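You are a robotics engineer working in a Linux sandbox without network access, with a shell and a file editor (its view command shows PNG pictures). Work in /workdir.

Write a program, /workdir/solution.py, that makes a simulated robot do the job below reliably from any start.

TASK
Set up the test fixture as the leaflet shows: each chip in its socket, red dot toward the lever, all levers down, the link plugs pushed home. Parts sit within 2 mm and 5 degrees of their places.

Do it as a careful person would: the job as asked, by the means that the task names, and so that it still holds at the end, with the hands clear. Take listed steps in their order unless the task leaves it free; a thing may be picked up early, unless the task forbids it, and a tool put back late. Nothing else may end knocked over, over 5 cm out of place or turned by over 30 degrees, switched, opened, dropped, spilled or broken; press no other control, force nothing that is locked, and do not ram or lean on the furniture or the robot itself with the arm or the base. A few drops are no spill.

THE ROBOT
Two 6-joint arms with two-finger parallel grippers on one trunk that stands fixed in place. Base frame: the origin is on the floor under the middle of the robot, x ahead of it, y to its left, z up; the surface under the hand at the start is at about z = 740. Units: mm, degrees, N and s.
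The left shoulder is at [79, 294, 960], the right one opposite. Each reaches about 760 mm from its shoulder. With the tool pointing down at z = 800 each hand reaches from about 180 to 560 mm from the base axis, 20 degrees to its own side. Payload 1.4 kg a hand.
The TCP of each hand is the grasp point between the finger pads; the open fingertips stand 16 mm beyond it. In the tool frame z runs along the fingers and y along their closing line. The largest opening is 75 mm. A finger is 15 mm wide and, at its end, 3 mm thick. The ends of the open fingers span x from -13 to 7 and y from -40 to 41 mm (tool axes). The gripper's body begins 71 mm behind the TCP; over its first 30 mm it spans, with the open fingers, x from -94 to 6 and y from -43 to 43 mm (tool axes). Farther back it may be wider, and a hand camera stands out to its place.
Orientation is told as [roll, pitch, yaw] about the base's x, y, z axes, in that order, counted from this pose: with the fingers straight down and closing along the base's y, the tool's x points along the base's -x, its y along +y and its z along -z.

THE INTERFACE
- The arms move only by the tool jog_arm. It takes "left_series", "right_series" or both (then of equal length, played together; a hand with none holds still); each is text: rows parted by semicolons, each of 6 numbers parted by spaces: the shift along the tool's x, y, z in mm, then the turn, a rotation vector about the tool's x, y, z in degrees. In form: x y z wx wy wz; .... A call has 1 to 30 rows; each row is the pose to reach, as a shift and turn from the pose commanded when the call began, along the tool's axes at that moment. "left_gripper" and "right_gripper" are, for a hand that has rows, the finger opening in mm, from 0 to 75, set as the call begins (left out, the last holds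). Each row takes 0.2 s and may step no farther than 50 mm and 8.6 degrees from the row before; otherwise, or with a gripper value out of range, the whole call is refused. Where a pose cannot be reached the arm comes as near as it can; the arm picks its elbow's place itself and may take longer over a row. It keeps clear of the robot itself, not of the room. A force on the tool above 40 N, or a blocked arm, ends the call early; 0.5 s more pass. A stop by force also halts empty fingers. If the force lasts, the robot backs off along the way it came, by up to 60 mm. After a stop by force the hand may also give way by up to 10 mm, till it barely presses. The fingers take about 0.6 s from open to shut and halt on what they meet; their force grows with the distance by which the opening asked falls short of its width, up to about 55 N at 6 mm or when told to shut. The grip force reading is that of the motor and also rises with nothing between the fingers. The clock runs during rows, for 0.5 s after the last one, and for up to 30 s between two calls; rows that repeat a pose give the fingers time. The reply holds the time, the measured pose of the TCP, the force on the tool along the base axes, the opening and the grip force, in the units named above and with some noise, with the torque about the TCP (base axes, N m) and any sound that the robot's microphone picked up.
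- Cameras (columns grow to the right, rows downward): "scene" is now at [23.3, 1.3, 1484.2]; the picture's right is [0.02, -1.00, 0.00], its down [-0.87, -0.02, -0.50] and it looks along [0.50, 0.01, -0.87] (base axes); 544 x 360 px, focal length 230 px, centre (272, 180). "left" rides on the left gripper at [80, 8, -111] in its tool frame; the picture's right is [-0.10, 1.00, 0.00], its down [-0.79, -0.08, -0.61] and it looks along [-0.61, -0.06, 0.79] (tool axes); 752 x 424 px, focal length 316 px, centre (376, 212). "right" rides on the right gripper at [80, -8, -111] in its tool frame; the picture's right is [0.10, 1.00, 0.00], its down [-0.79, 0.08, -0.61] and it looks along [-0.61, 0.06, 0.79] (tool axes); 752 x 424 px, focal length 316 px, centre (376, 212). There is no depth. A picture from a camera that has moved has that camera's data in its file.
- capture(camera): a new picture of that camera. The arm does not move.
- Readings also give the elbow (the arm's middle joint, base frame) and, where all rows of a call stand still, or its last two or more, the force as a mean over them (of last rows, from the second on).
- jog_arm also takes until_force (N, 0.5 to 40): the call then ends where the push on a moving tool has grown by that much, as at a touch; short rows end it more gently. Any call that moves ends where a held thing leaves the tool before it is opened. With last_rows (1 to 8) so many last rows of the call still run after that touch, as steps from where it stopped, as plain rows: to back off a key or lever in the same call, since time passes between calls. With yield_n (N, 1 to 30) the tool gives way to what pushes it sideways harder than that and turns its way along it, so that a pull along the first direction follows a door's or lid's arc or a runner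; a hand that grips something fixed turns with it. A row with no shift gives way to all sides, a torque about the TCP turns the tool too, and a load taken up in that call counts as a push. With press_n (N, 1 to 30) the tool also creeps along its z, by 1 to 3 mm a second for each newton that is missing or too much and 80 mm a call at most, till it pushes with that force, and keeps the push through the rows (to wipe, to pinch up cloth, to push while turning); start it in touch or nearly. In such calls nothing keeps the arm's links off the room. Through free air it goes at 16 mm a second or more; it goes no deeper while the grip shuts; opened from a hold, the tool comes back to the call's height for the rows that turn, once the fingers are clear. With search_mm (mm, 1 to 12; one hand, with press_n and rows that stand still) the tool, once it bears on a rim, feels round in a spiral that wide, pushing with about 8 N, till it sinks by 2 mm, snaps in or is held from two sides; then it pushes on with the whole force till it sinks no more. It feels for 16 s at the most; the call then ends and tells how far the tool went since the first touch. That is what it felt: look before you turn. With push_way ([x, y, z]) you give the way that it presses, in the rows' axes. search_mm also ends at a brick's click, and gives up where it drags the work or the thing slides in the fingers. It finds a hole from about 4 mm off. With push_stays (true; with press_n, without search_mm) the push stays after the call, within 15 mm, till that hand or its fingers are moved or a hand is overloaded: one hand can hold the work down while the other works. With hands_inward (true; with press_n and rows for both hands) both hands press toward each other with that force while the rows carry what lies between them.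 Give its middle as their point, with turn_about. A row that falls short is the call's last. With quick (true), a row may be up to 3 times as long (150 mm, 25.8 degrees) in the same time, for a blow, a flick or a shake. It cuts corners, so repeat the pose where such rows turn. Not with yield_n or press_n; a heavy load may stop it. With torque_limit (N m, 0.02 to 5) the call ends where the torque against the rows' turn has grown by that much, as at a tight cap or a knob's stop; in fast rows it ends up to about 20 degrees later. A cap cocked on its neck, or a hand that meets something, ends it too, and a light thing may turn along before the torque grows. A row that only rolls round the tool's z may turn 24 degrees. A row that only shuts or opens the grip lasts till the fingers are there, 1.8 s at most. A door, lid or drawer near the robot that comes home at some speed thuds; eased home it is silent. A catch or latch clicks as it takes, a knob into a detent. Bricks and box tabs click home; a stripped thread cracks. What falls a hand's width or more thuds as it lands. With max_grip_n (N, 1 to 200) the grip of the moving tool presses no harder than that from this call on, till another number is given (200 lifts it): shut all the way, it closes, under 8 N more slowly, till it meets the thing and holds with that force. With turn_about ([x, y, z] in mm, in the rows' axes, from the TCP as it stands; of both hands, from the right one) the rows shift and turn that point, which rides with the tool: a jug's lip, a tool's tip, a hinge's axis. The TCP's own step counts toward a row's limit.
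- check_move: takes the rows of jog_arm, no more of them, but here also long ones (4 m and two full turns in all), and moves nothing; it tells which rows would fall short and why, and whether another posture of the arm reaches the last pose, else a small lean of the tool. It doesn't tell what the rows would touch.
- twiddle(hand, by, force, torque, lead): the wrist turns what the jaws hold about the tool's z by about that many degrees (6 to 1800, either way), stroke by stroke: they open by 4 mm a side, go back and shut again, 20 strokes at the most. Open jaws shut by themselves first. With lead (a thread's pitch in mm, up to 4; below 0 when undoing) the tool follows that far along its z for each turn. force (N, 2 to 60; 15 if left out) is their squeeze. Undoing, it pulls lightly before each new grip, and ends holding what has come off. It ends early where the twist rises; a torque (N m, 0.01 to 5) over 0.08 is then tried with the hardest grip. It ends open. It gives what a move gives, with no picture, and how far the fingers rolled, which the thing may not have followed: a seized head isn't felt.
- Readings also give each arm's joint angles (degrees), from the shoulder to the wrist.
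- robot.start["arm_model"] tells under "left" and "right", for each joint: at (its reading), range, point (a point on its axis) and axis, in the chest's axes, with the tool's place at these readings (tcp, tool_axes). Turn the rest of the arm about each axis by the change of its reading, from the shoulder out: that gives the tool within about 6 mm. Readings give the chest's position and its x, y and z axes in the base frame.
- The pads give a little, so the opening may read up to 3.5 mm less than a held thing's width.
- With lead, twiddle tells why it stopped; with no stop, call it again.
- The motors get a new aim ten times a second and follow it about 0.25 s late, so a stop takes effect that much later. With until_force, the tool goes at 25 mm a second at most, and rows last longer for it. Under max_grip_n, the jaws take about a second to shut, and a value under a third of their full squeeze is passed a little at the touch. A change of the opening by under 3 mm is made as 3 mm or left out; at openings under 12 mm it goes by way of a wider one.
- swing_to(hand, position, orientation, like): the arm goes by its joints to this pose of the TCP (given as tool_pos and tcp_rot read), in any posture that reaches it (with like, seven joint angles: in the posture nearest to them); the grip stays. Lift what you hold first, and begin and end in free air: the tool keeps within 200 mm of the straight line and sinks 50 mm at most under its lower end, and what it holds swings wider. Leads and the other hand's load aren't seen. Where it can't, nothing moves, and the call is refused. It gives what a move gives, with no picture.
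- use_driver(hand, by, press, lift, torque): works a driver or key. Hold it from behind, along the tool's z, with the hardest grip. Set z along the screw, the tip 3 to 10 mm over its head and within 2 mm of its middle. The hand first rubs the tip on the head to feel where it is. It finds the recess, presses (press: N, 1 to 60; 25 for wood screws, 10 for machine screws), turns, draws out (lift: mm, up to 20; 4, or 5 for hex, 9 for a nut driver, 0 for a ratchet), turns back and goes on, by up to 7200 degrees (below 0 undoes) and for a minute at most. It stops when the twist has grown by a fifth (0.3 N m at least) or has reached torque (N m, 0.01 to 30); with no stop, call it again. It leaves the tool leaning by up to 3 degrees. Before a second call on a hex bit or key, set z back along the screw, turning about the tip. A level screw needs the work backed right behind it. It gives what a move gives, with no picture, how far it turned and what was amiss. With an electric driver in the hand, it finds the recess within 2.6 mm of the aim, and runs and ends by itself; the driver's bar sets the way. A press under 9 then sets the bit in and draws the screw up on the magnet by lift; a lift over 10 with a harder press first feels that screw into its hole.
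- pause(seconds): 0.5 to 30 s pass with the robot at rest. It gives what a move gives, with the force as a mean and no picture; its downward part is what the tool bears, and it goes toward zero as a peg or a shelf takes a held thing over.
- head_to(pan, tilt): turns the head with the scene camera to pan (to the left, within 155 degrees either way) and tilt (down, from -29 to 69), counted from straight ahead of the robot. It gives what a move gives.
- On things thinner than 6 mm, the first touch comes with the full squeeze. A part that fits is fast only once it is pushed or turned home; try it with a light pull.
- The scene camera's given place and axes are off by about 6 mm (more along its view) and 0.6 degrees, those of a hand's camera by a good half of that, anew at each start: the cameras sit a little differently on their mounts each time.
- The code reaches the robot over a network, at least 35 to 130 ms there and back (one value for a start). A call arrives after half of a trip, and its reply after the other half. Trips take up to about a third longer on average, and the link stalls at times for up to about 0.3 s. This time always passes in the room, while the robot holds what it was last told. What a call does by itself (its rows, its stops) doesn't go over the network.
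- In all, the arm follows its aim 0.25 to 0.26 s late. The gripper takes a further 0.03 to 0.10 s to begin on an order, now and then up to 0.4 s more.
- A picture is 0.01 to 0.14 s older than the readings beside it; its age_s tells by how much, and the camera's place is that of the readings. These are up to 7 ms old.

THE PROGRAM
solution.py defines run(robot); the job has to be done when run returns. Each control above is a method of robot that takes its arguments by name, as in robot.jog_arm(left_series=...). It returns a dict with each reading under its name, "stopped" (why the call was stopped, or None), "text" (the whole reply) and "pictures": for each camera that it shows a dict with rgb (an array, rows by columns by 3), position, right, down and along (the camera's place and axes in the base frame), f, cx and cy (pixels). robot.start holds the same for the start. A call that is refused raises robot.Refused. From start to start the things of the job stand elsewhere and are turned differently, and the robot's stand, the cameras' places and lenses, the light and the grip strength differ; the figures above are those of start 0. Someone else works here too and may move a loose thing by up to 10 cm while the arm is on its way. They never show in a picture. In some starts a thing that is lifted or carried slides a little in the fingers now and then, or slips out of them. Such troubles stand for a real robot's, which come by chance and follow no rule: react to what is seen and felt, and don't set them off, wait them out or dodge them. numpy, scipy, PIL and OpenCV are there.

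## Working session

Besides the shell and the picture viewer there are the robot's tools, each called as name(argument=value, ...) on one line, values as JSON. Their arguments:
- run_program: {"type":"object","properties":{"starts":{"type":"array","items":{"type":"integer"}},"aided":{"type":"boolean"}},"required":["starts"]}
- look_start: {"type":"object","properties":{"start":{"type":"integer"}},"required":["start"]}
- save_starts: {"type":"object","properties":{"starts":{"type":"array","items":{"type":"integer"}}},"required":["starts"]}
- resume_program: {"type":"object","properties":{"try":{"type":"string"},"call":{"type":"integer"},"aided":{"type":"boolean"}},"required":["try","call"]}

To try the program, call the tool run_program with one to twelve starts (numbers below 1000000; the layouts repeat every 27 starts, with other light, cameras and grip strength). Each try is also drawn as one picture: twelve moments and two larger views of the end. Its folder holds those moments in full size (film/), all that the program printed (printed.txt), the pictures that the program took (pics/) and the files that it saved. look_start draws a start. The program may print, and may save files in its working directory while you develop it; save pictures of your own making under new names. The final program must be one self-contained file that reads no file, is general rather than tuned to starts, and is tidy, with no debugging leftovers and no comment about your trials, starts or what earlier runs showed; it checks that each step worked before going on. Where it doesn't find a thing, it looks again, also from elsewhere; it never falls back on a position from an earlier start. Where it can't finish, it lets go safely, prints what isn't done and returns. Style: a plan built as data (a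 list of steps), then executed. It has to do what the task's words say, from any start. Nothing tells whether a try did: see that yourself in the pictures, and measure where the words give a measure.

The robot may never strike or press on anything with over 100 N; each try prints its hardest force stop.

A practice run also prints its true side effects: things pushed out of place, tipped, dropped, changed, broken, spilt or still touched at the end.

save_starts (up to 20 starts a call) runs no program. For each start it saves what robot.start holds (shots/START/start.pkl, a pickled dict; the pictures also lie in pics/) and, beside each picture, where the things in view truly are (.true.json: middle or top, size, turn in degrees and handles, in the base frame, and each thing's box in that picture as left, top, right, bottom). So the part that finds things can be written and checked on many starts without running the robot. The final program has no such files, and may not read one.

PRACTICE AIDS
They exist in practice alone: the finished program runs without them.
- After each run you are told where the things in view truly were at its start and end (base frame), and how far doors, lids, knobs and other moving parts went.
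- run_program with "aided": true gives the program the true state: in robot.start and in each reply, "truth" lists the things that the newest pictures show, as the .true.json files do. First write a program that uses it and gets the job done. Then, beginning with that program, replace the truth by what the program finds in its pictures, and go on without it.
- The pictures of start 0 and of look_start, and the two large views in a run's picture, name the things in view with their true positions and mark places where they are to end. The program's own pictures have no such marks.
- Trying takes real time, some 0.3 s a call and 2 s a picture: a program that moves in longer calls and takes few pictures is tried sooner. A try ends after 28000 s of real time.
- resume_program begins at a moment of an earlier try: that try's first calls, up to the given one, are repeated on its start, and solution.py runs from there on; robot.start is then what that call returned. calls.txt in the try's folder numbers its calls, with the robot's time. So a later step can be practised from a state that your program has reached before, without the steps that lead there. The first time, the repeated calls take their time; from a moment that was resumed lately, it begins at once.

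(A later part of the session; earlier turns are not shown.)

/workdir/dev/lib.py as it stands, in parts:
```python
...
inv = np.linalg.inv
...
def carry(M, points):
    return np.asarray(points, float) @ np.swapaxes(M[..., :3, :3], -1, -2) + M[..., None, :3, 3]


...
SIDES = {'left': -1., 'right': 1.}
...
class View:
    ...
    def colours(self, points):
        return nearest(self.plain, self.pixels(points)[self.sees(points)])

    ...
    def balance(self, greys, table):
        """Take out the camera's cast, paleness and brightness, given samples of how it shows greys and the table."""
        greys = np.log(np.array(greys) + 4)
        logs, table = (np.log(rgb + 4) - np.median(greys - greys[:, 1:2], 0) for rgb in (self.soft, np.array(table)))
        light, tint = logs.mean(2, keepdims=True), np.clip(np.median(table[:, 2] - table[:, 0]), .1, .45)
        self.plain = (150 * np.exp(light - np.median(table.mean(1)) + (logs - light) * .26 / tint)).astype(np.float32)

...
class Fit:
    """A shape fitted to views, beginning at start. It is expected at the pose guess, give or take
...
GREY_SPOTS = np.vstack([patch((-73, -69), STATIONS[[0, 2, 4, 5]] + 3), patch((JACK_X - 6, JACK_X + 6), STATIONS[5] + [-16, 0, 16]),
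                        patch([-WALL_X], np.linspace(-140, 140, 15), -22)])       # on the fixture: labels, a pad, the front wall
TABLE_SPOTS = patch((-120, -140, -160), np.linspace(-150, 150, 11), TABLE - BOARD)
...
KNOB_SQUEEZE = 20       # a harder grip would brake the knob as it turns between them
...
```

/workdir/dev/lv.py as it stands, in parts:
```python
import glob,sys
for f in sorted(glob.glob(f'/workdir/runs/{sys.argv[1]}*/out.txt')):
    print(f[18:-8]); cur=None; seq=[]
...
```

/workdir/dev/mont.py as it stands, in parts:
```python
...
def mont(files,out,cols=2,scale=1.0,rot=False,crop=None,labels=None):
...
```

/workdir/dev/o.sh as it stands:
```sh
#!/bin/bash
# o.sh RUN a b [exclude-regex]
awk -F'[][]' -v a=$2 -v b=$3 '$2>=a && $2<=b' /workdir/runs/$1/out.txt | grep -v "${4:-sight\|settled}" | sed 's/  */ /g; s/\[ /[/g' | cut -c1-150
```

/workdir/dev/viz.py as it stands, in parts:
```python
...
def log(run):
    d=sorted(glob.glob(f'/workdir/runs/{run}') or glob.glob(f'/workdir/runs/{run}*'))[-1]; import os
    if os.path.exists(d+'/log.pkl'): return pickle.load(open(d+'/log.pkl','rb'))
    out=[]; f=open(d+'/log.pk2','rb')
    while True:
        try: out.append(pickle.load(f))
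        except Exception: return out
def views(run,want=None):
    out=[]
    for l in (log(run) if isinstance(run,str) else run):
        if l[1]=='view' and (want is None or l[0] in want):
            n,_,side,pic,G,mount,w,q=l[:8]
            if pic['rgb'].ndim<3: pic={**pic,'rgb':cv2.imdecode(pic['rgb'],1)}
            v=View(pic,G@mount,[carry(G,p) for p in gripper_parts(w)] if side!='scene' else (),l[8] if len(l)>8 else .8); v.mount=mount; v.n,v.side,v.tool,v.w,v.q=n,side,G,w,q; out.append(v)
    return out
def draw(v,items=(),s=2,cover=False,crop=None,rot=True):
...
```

View /workdir/runs/029_start95/film.png

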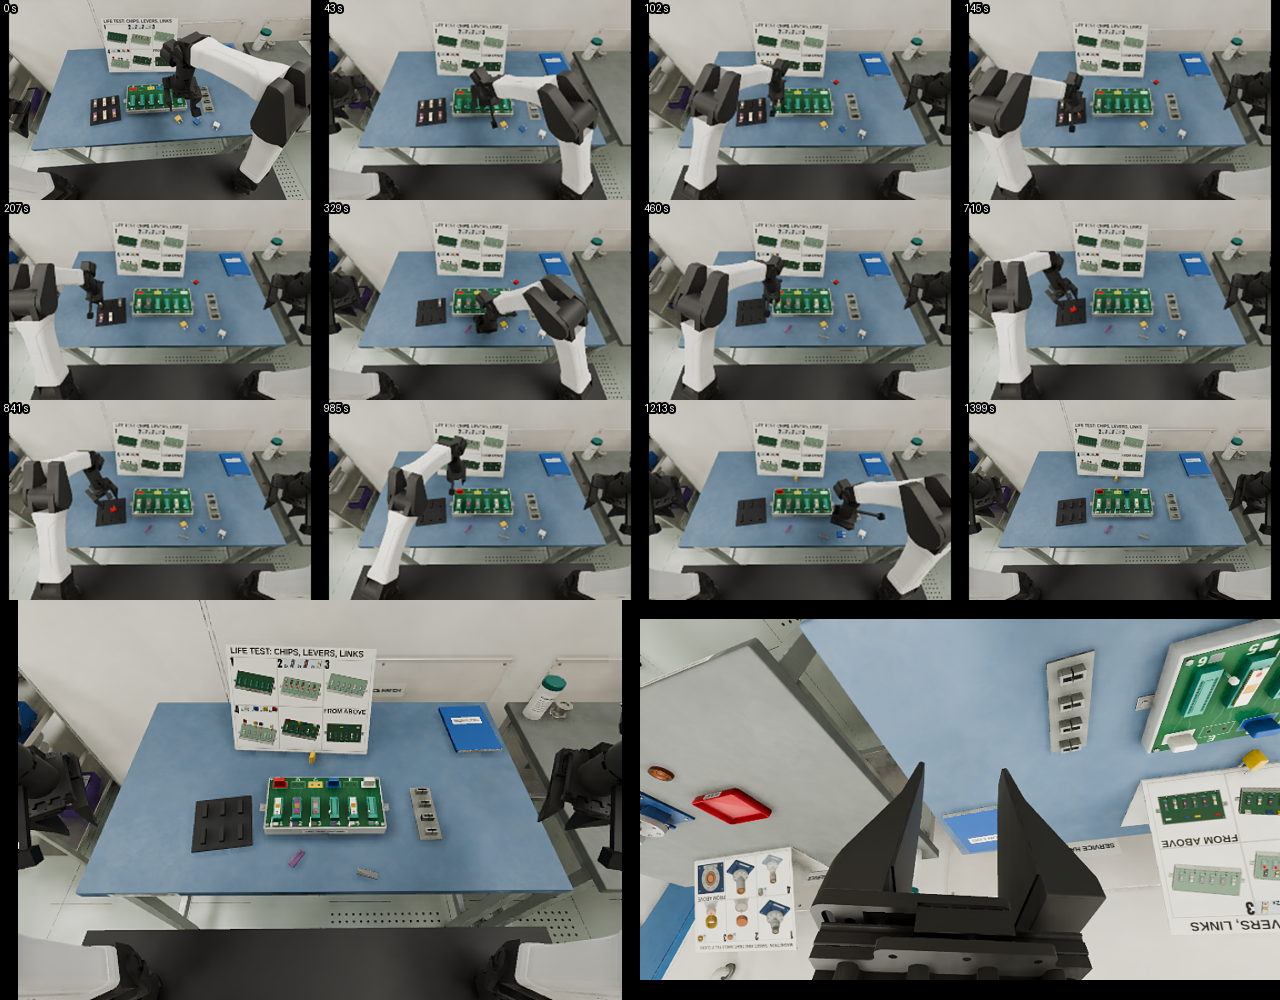

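```bash
cd /workdir && cat dev/viz.py dev/mont.py; cat dev/show.py
```

```text
import sys, pickle, glob; sys.path.insert(0,'/workdir/dev'); sys.path.insert(0,'/workdir')
from lib import *
from mont import mont
def log(run):
    d=sorted(glob.glob(f'/workdir/runs/{run}') or glob.glob(f'/workdir/runs/{run}*'))[-1]; import os
    if os.path.exists(d+'/log.pkl'): return pickle.load(open(d+'/log.pkl','rb'))
    out=[]; f=open(d+'/log.pk2','rb')
    while True:
        try: out.append(pickle.load(f))
        except Exception: return out
def views(run,want=None):
    out=[]
    for l in (log(run) if isinstance(run,str) else run):
        if l[1]=='view' and (want is None or l[0] in want):
            n,_,side,pic,G,mount,w,q=l[:8]
            if pic['rgb'].ndim<3: pic={**pic,'rgb':cv2.imdecode(pic['rgb'],1)}
            v=View(pic,G@mount,[carry(G,p) for p in gripper_parts(w)] if side!='scene' else (),l[8] if len(l)>8 else .8); v.mount=mount; v.n,v.side,v.tool,v.w,v.q=n,side,G,w,q; out.append(v)
    return out
def draw(v,items=(),s=2,cover=False,crop=None,rot=True):
    im=v.rgb[...,::-1].astype(np.uint8)
    if cover: im=im.copy(); im[v.open==0,2]=140
    im=cv2.resize(im,None,fx=s,fy=s,interpolation=cv2.INTER_CUBIC)
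    for k,(shape,X) in enumerate(items):
        for u in v.pixels(carry(X,in_sight(v,shape,X)[:,:3])):
            cv2.circle(im,tuple(np.rint(((u+.5)*s-.5)*16).astype(int).clip(-1e6,1e6).astype(int).tolist()),16,[(0,0,255),(0,255,0),(255,0,255),(0,255,255)][k%4],-1,cv2.LINE_AA,4)
    if crop is not None:
        c=v.pixels(np.array([crop[0]]))[0]*s; im=cv2.getRectSubPix(im,(int(crop[1]*s),int(crop[2]*s)),tuple(c.tolist()))
    return im[::-1,::-1].copy() if rot else im
def top(v,X,hx,hy,k=6):
    g=np.stack(np.meshgrid(np.arange(-hx,hx,1/k),np.arange(hy,-hy,-1/k)),-1); P=carry(X,np.c_[g.reshape(-1,2),np.zeros(g.size//2)])
    return cv2.remap(v.rgb[...,::-1].astype(np.uint8),v.pixels(P).reshape(g.shape).astype(np.float32),None,cv2.INTER_CUBIC)
import cv2, numpy as np, sys
def mont(files,out,cols=2,scale=1.0,rot=False,crop=None,labels=None):
    ims=[]
    for i,f in enumerate(files):
        im=cv2.imread(f) if isinstance(f,str) else f.copy()
        if crop: im=im[crop[1]:crop[3],crop[0]:crop[2]]
        if rot: im=im[::-1,::-1].copy()
        im=cv2.resize(im,None,fx=scale,fy=scale,interpolation=cv2.INTER_CUBIC)
        lab=labels[i] if labels else (f.split('/')[-1][:-4] if isinstance(f,str) else str(i))
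        cv2.putText(im,lab,(5,18),0,0.55,(0,0,255),2); ims.append(im)
    h=max(i.shape[0] for i in ims); w=max(i.shape[1] for i in ims)
    ims=[cv2.copyMakeBorder(i,0,h-i.shape[0],0,w-i.shape[1],cv2.BORDER_CONSTANT) for i in ims]
    while len(ims)%cols: ims.append(ims[0]*0)
    cv2.imwrite(out,np.vstack([np.hstack(ims[i:i+cols]) for i in range(0,len(ims),cols)]))
import sys; sys.path.insert(0,'/workdir/dev')
from viz import *
run=sys.argv[1]; ns=[int(a) for a in sys.argv[2].split(',')]
s=float(sys.argv[3]) if len(sys.argv)>3 else 2
w,h=(int(a) for a in sys.argv[4].split('x')) if len(sys.argv)>4 else (240,170)
V=[v for v in views(run,ns if len(ns)!=2 else range(ns[0],ns[1]+1)) if v.side!='scene']
ims=[draw(v,s=s,crop=(carry(v.tool,[(0,0,18)])[0],w,h) if w<700 else None) for v in V]
mont(ims,'v/a.png',max(1,int(1500//(w*s))),labels=[f'{v.n} {v.side[0]}' for v in V])
```

```bash
cd /workdir && cat > dev/landed.py <<'E'
import sys,re,os; sys.path.insert(0,'/workdir/dev')
from viz import *
out={'chip':[], 'plug':[]}; keepv=[]
for d in sorted(glob.glob(f'/workdir/runs/{sys.argv[1]}_*')):
    ev=[]; armed=False
    for line in open(d+'/out.txt'):
        if 'DROP' in line: armed=True
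        elif 'LANDED' in line and armed:
            armed=False; w=line.replace('[',' ').replace(']',' ').split(); ev.append((int(w[0]),w[2],w[3],np.array(w[4:7],float)))
    V={v.n:v for v in views(os.path.basename(d),[e[0] for e in ev])}
    for n,kind,col,p in ev:
        v=V[n]; im=draw(v,s=1.25,crop=(np.r_[p[:2],755],240,190)); out[kind].append((im,f'{d.split("start")[1]}:{n} {col}'))
for k,name in (('chip','v/a.png'),('plug','v/b.png')):
    if out[k]: mont([o[0] for o in out[k]],name,5,labels=[o[1] for o in out[k]])
E
python3 dev/landed.py 029
```

```text
(no output)
```

View /workdir/v/a.png

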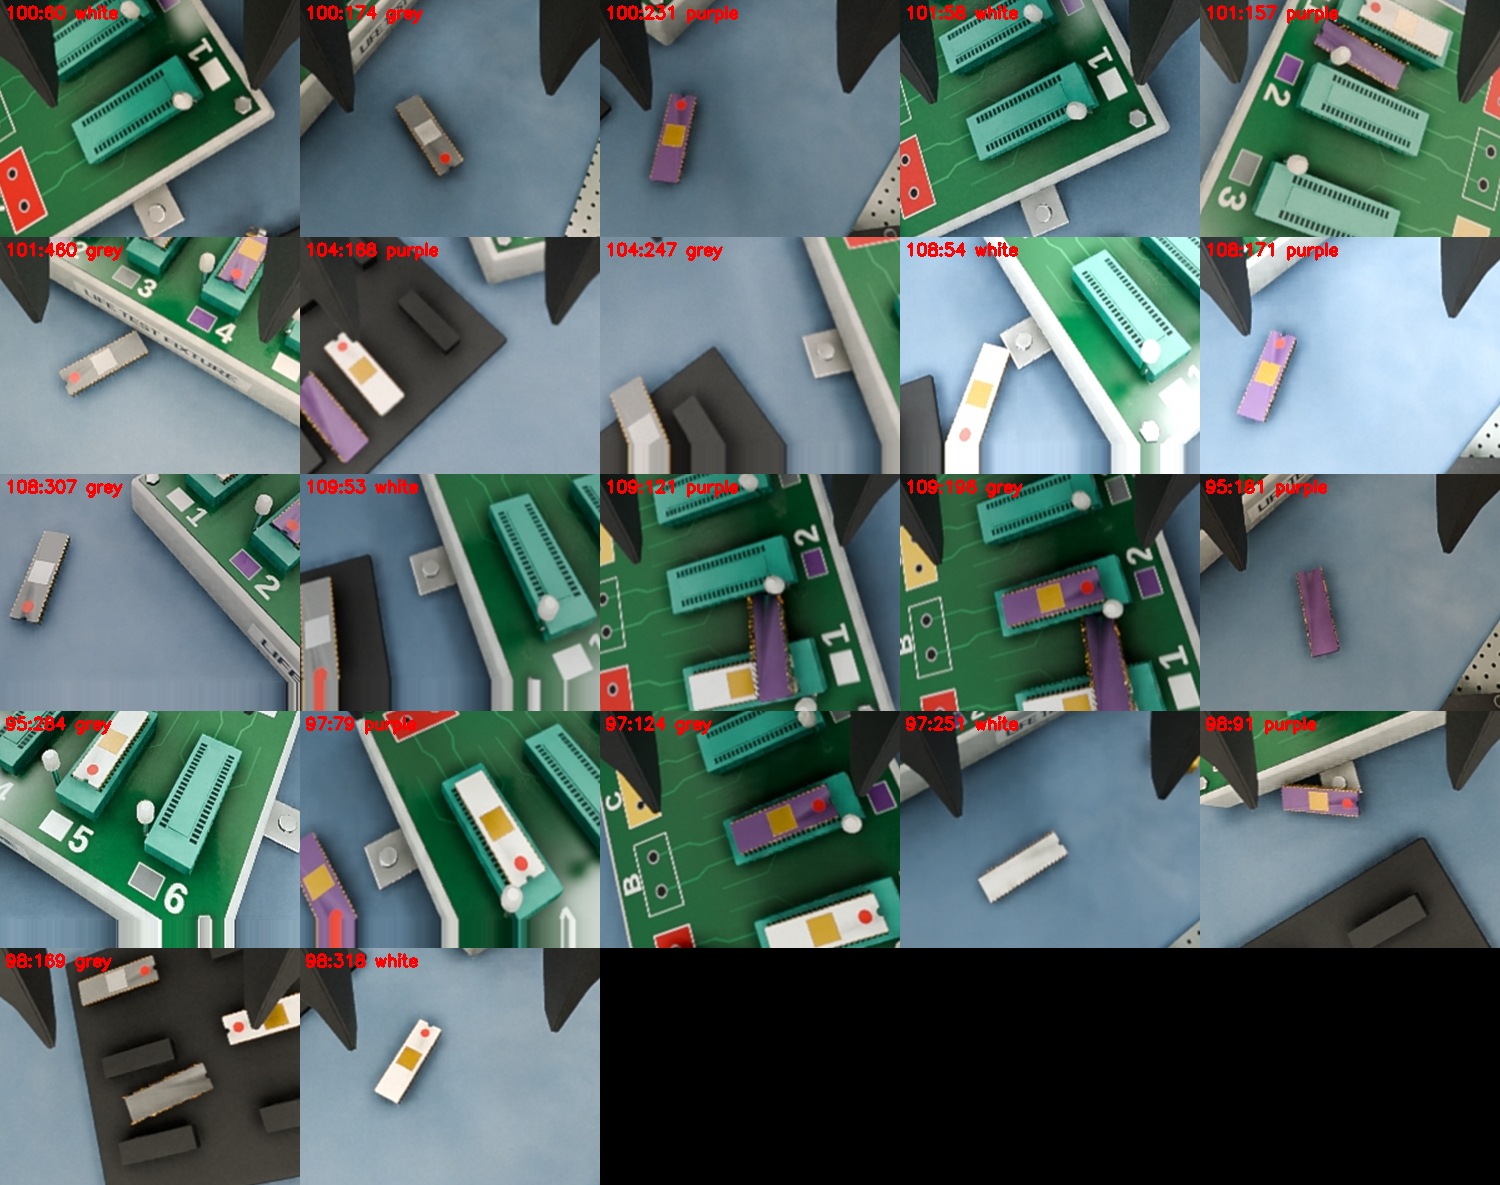

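View /workdir/v/b.png

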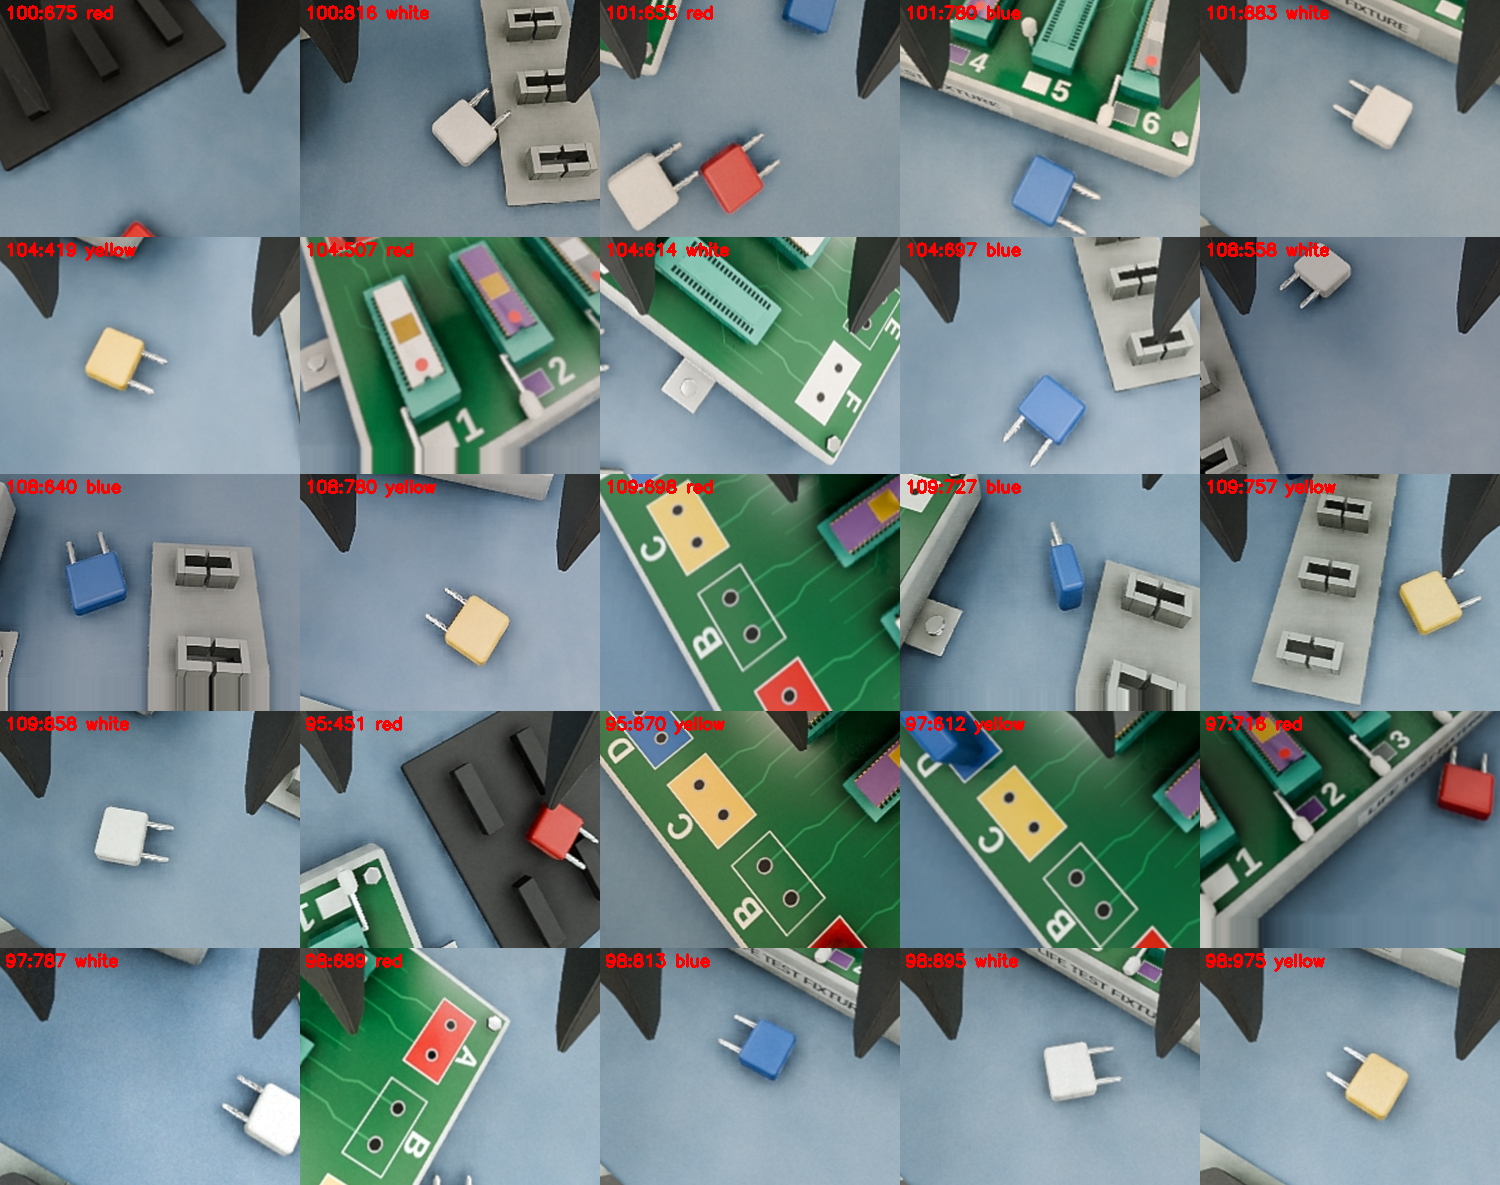

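```bash
cd /workdir; python3 - <<'E'
import glob,re
import numpy as np
for f in sorted(glob.glob('/workdir/runs/02[3689]_*/out.txt')):
    step='';first=False; out=[]
    for line in open(f):
        if 'STEP' in line: step=line.split()[3]
        if 'gripped' in line: first=True
        if ' hold ' in line:
            v=[float(x) for x in re.findall(r'-?\d+\.?\d*',line)]
            n,share,count=v[:3]; d=np.array(v[3:9])
            if not first and share>.6 and (abs(d[0])>1.5 or abs(d[4])>3): out.append('%d %s x%.1f r%.1f'%(n,step,d[0],d[4]))
            first=False
    if out: print(f[14:-8],' | '.join(out[:8]))
E
```

```text
023_start54 297 chip x-0.7 r-3.5 | 299 chip x0.7 r3.3
023_start55 303 chip x-0.9 r-3.7
023_start76 268 chip x2.9 r0.1
026_start102 841 plug x-1.7 r0.0
026_start105 723 plug x1.9 r-0.5 | 760 plug x-2.0 r-0.0 | 986 plug x2.4 r0.0
026_start66 674 plug x-2.1 r0.0
026_start82 276 chip x-0.9 r-3.9 | 830 plug x1.7 r-0.1 | 919 plug x-1.7 r0.0
026_start87 266 chip x1.7 r1.9
026_start96 212 chip x-0.8 r-3.1 | 236 chip x1.0 r3.7
026_start99 107 chip x-0.5 r-3.1 | 343 chip x-0.9 r-3.3
028_start81 576 plug x0.6 r7.5
028_start83 762 plug x-1.8 r0.0 | 817 plug x2.5 r0.0
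028_start85 676 plug x-1.7 r0.0
028_start86 277 chip x-0.9 r-3.9 | 279 chip x0.9 r3.5
028_start88 607 plug x-1.5 r0.0
028_start89 614 plug x-2.1 r0.0
028_start90 682 plug x-1.6 r0.0
028_start91 104 chip x-0.9 r-4.3 | 106 chip x0.8 r3.4
028_start92 165 chip x-0.9 r-3.1 | 186 chip x1.0 r3.3 | 618 plug x-1.9 r0.0
029_start100 426 chip x-0.9 r-3.2
029_start95 257 chip x1.6 r-0.2
029_start97 292 chip x-0.8 r-3.5 | 294 chip x0.8 r3.3 | 827 plug x-2.0 r-0.0
```

```bash
cd /workdir && sed -n '592,598p' runs/028_start81/calls.txt | cut -c1-200; dev/o.sh 028_start81 566 584 | cut -c1-140; dev/o.sh 021_start27 165 178 | cut -c1-140;  dev/o.sh 017_start0 186 195 | cut -c1-140; grep -c "left the tool" runs/029_*/out.txt | tr '\n' ' '
```

```text
592 855.6 s jog_arm
593 855.7 s capture
594 862.4 s jog_arm
595 864.2 s jog_arm
596 866.0 s jog_arm
597 866.1 s capture
598 868.8 s jog_arm
[566] again 0.91 41 [0.56 2.24 0.08 0. -0. -0.17] [551.49 -265.05 746.58] False
[568] again 0.91 49 [0.3 0.25 -0.17 -0.01 0. -0.04] [551.22 -265.32 746.33] False
[572] gripped 26.1 80
[574] hold 0.64 25 [-0.79 2.12 -1.24 1.89 -6.88 0.22] 26.1 pad [-3.87 2.55 12.85] 88.17
[574] stage 7.89 [406.5 -428.74 746.5 ] -120.0
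[576] hold 0.85 33 [0.63 0.51 1.75 0.1 7.52 -1.93] 26.1 pad [-5.35 1.46 13.45] 86.99
[576] taken 0
[581] again 0.87 66 [-1.59 0.32 -0.71 -0.03 0.03 -1.57] [401.07 -438.78 745.79] False
[581] route blue 1.82 right 0 [401.07 -438.78 745.79] -121.57
[584] again 0.82 56 [0.27 -1.95 0.06 0. -0.01 -0.05] [399.27 -438. 746.56] False
[166] rubbed [-3.35 -0.29 -3.13] [2.7 0. 2.7] (array([-5.95, 5.53, 0. ]), 2)
[167] relaxed [-1.69 -2.09 -1.38]
[169] hold 0.94 47 [-0.56 0.04 0.02 -0.01 0. 0.01] 29.3 pad [-2.43 -0.04 17.11] 60.04
[171] hold 0.84 42 [-0.02 -0.06 0.01 0.01 -0. -0.04] 29.3 pad [-2.44 0.06 17.09] 60.04
[171] hover 5 (0, 0) 6 [-0.33 -1.3 -0.06] (array([-4.95, 5.53, 0. ]), 1)
[173] rubbed [-3.25 2.49 -9.36] [8.1 1. -2.4] (array([-4.95, 6.53, -8. ]), 3)
[174] relaxed [-2.01 2.3 -8.03]
[176] hold 0.45 18 [-0.03 -0.08 -0.01 0.01 -0. -0.06] 29.3 pad [-2.44 0.08 17.06] 60.03
[177] TROUBLE the right arm was stopped: stopped in row 16 (right hand): the held thing left the tool; the commanded pose is now the measure
[186] again 0.99 70 [-0.55 2.39 -0.69 -0. 0.04 -0.22] [568.13 -442.26 745.82] False
[188] again 0.89 63 [-0.99 -0.65 -1.05 -0.01 0.02 -0.08] [567.12 -441.67 745.45] False
[191] gripped 29.7
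[193] hold 0.91 39 [-0.39 -0.19 0.27 -0.05 1.68 -0.04] 29.7 pad [-3.15 0.2 12.38] 113.7
[193] stage 6.81 [420. -447. 746.5] -90.0
[194] TROUBLE the right arm was stopped: stopped in row 13 (right hand): the held thing left the tool; the commanded pose is now the measure
runs/029_start100/out.txt:0 runs/029_start101/out.txt:0 runs/029_start104/out.txt:0 runs/029_start108/out.txt:0 runs/029_start109/out.txt:0 runs/029_start95/out.txt:0 runs/029_start97/out.txt:0 runs/029_start98/out.txt:0 
```

```bash
cd /workdir
python3 - <<'E'
import sys,re,os; sys.path.insert(0,'/workdir/dev')
from viz import *
import pickle
keepv=[]
for d in sorted(glob.glob('/workdir/runs/029_*')):
    ev=[]; armed=False; L=log(os.path.basename(d))
    F=[l[2] for l in L if l[1]=='fixture'][0]
    for line in open(d+'/out.txt'):
        if 'DROP' in line: armed=True
        elif 'LANDED' in line and armed:
            armed=False; w=line.replace('[',' ').replace(']',' ').split(); ev.append((int(w[0]),w[2],w[3],np.array(w[4:7],float)))
    # replay colour balance and placing for these views and the two after
    class A: pass
    early=views(L,range(0,45)); tone={}
    for side in SIDES:
        g,t=[],[]
        for v in early:
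            if v.side!=side or len(g)>100: continue
            f=Fit([v],fixture_shape,F,(3,3,3,.4,.4,.4),v.tool,small=False)
            if f.share>.72 and f.count>90:
                v.camera=F@inv(f.pose)@v.camera; g+=list(v.colours(carry(F,GREY_SPOTS))); t+=list(v.colours(carry(F,TABLE_SPOTS)))
        tone[side]=g,t
    for n,kind,col,p in ev:
        for l in [l for l in L if l[1]=='view' and n<=l[0]<=n+4][:2]:
            keepv.append((d.split('start')[1],l,kind,col,p,F,tone[l[2]]))
pickle.dump(keepv,open('/tmp/landed.pkl','wb')); print(len(keepv),[(k[0],k[1][0]) for k in keepv if not k[6][0]])
E
cat > dev/lview.py <<'E'
import sys,pickle; sys.path.insert(0,'/workdir/dev')
from viz import *
def landed(kind=None):
    for s,l,k,col,p,F,tone in pickle.load(open('/tmp/landed.pkl','rb')):
        if kind and k!=kind: continue
        v=views([l])[0]; f=Fit([v],fixture_shape,F,(3,3,3,.4,.4,.4),v.tool,small=False); v.placed=f.share>.72 and f.count>90
        if v.placed: v.camera=F@inv(f.pose)@v.camera
        if tone[0]: v.balance(*tone)
        v.start,v.col,v.near,v.F=s,col,p,F
        yield v
E
python3 - <<'E'
import sys; sys.path.insert(0,'/workdir/dev')
from lview import *
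want={('95',181):(345,47,743),('97',251):(362,40,743),('98',169):(553,221,750),('109',121):(466,140,789),('101',157):(471,-18,778),('104',168):(370,304,750)}
ims=[draw(v,s=4,crop=(np.array(want[v.start,v.n],float),120,110)) for v in landed('chip') if (v.start,v.n) in want]
mont(ims,'v/a.png',3)
E
```

```text
89 []
```

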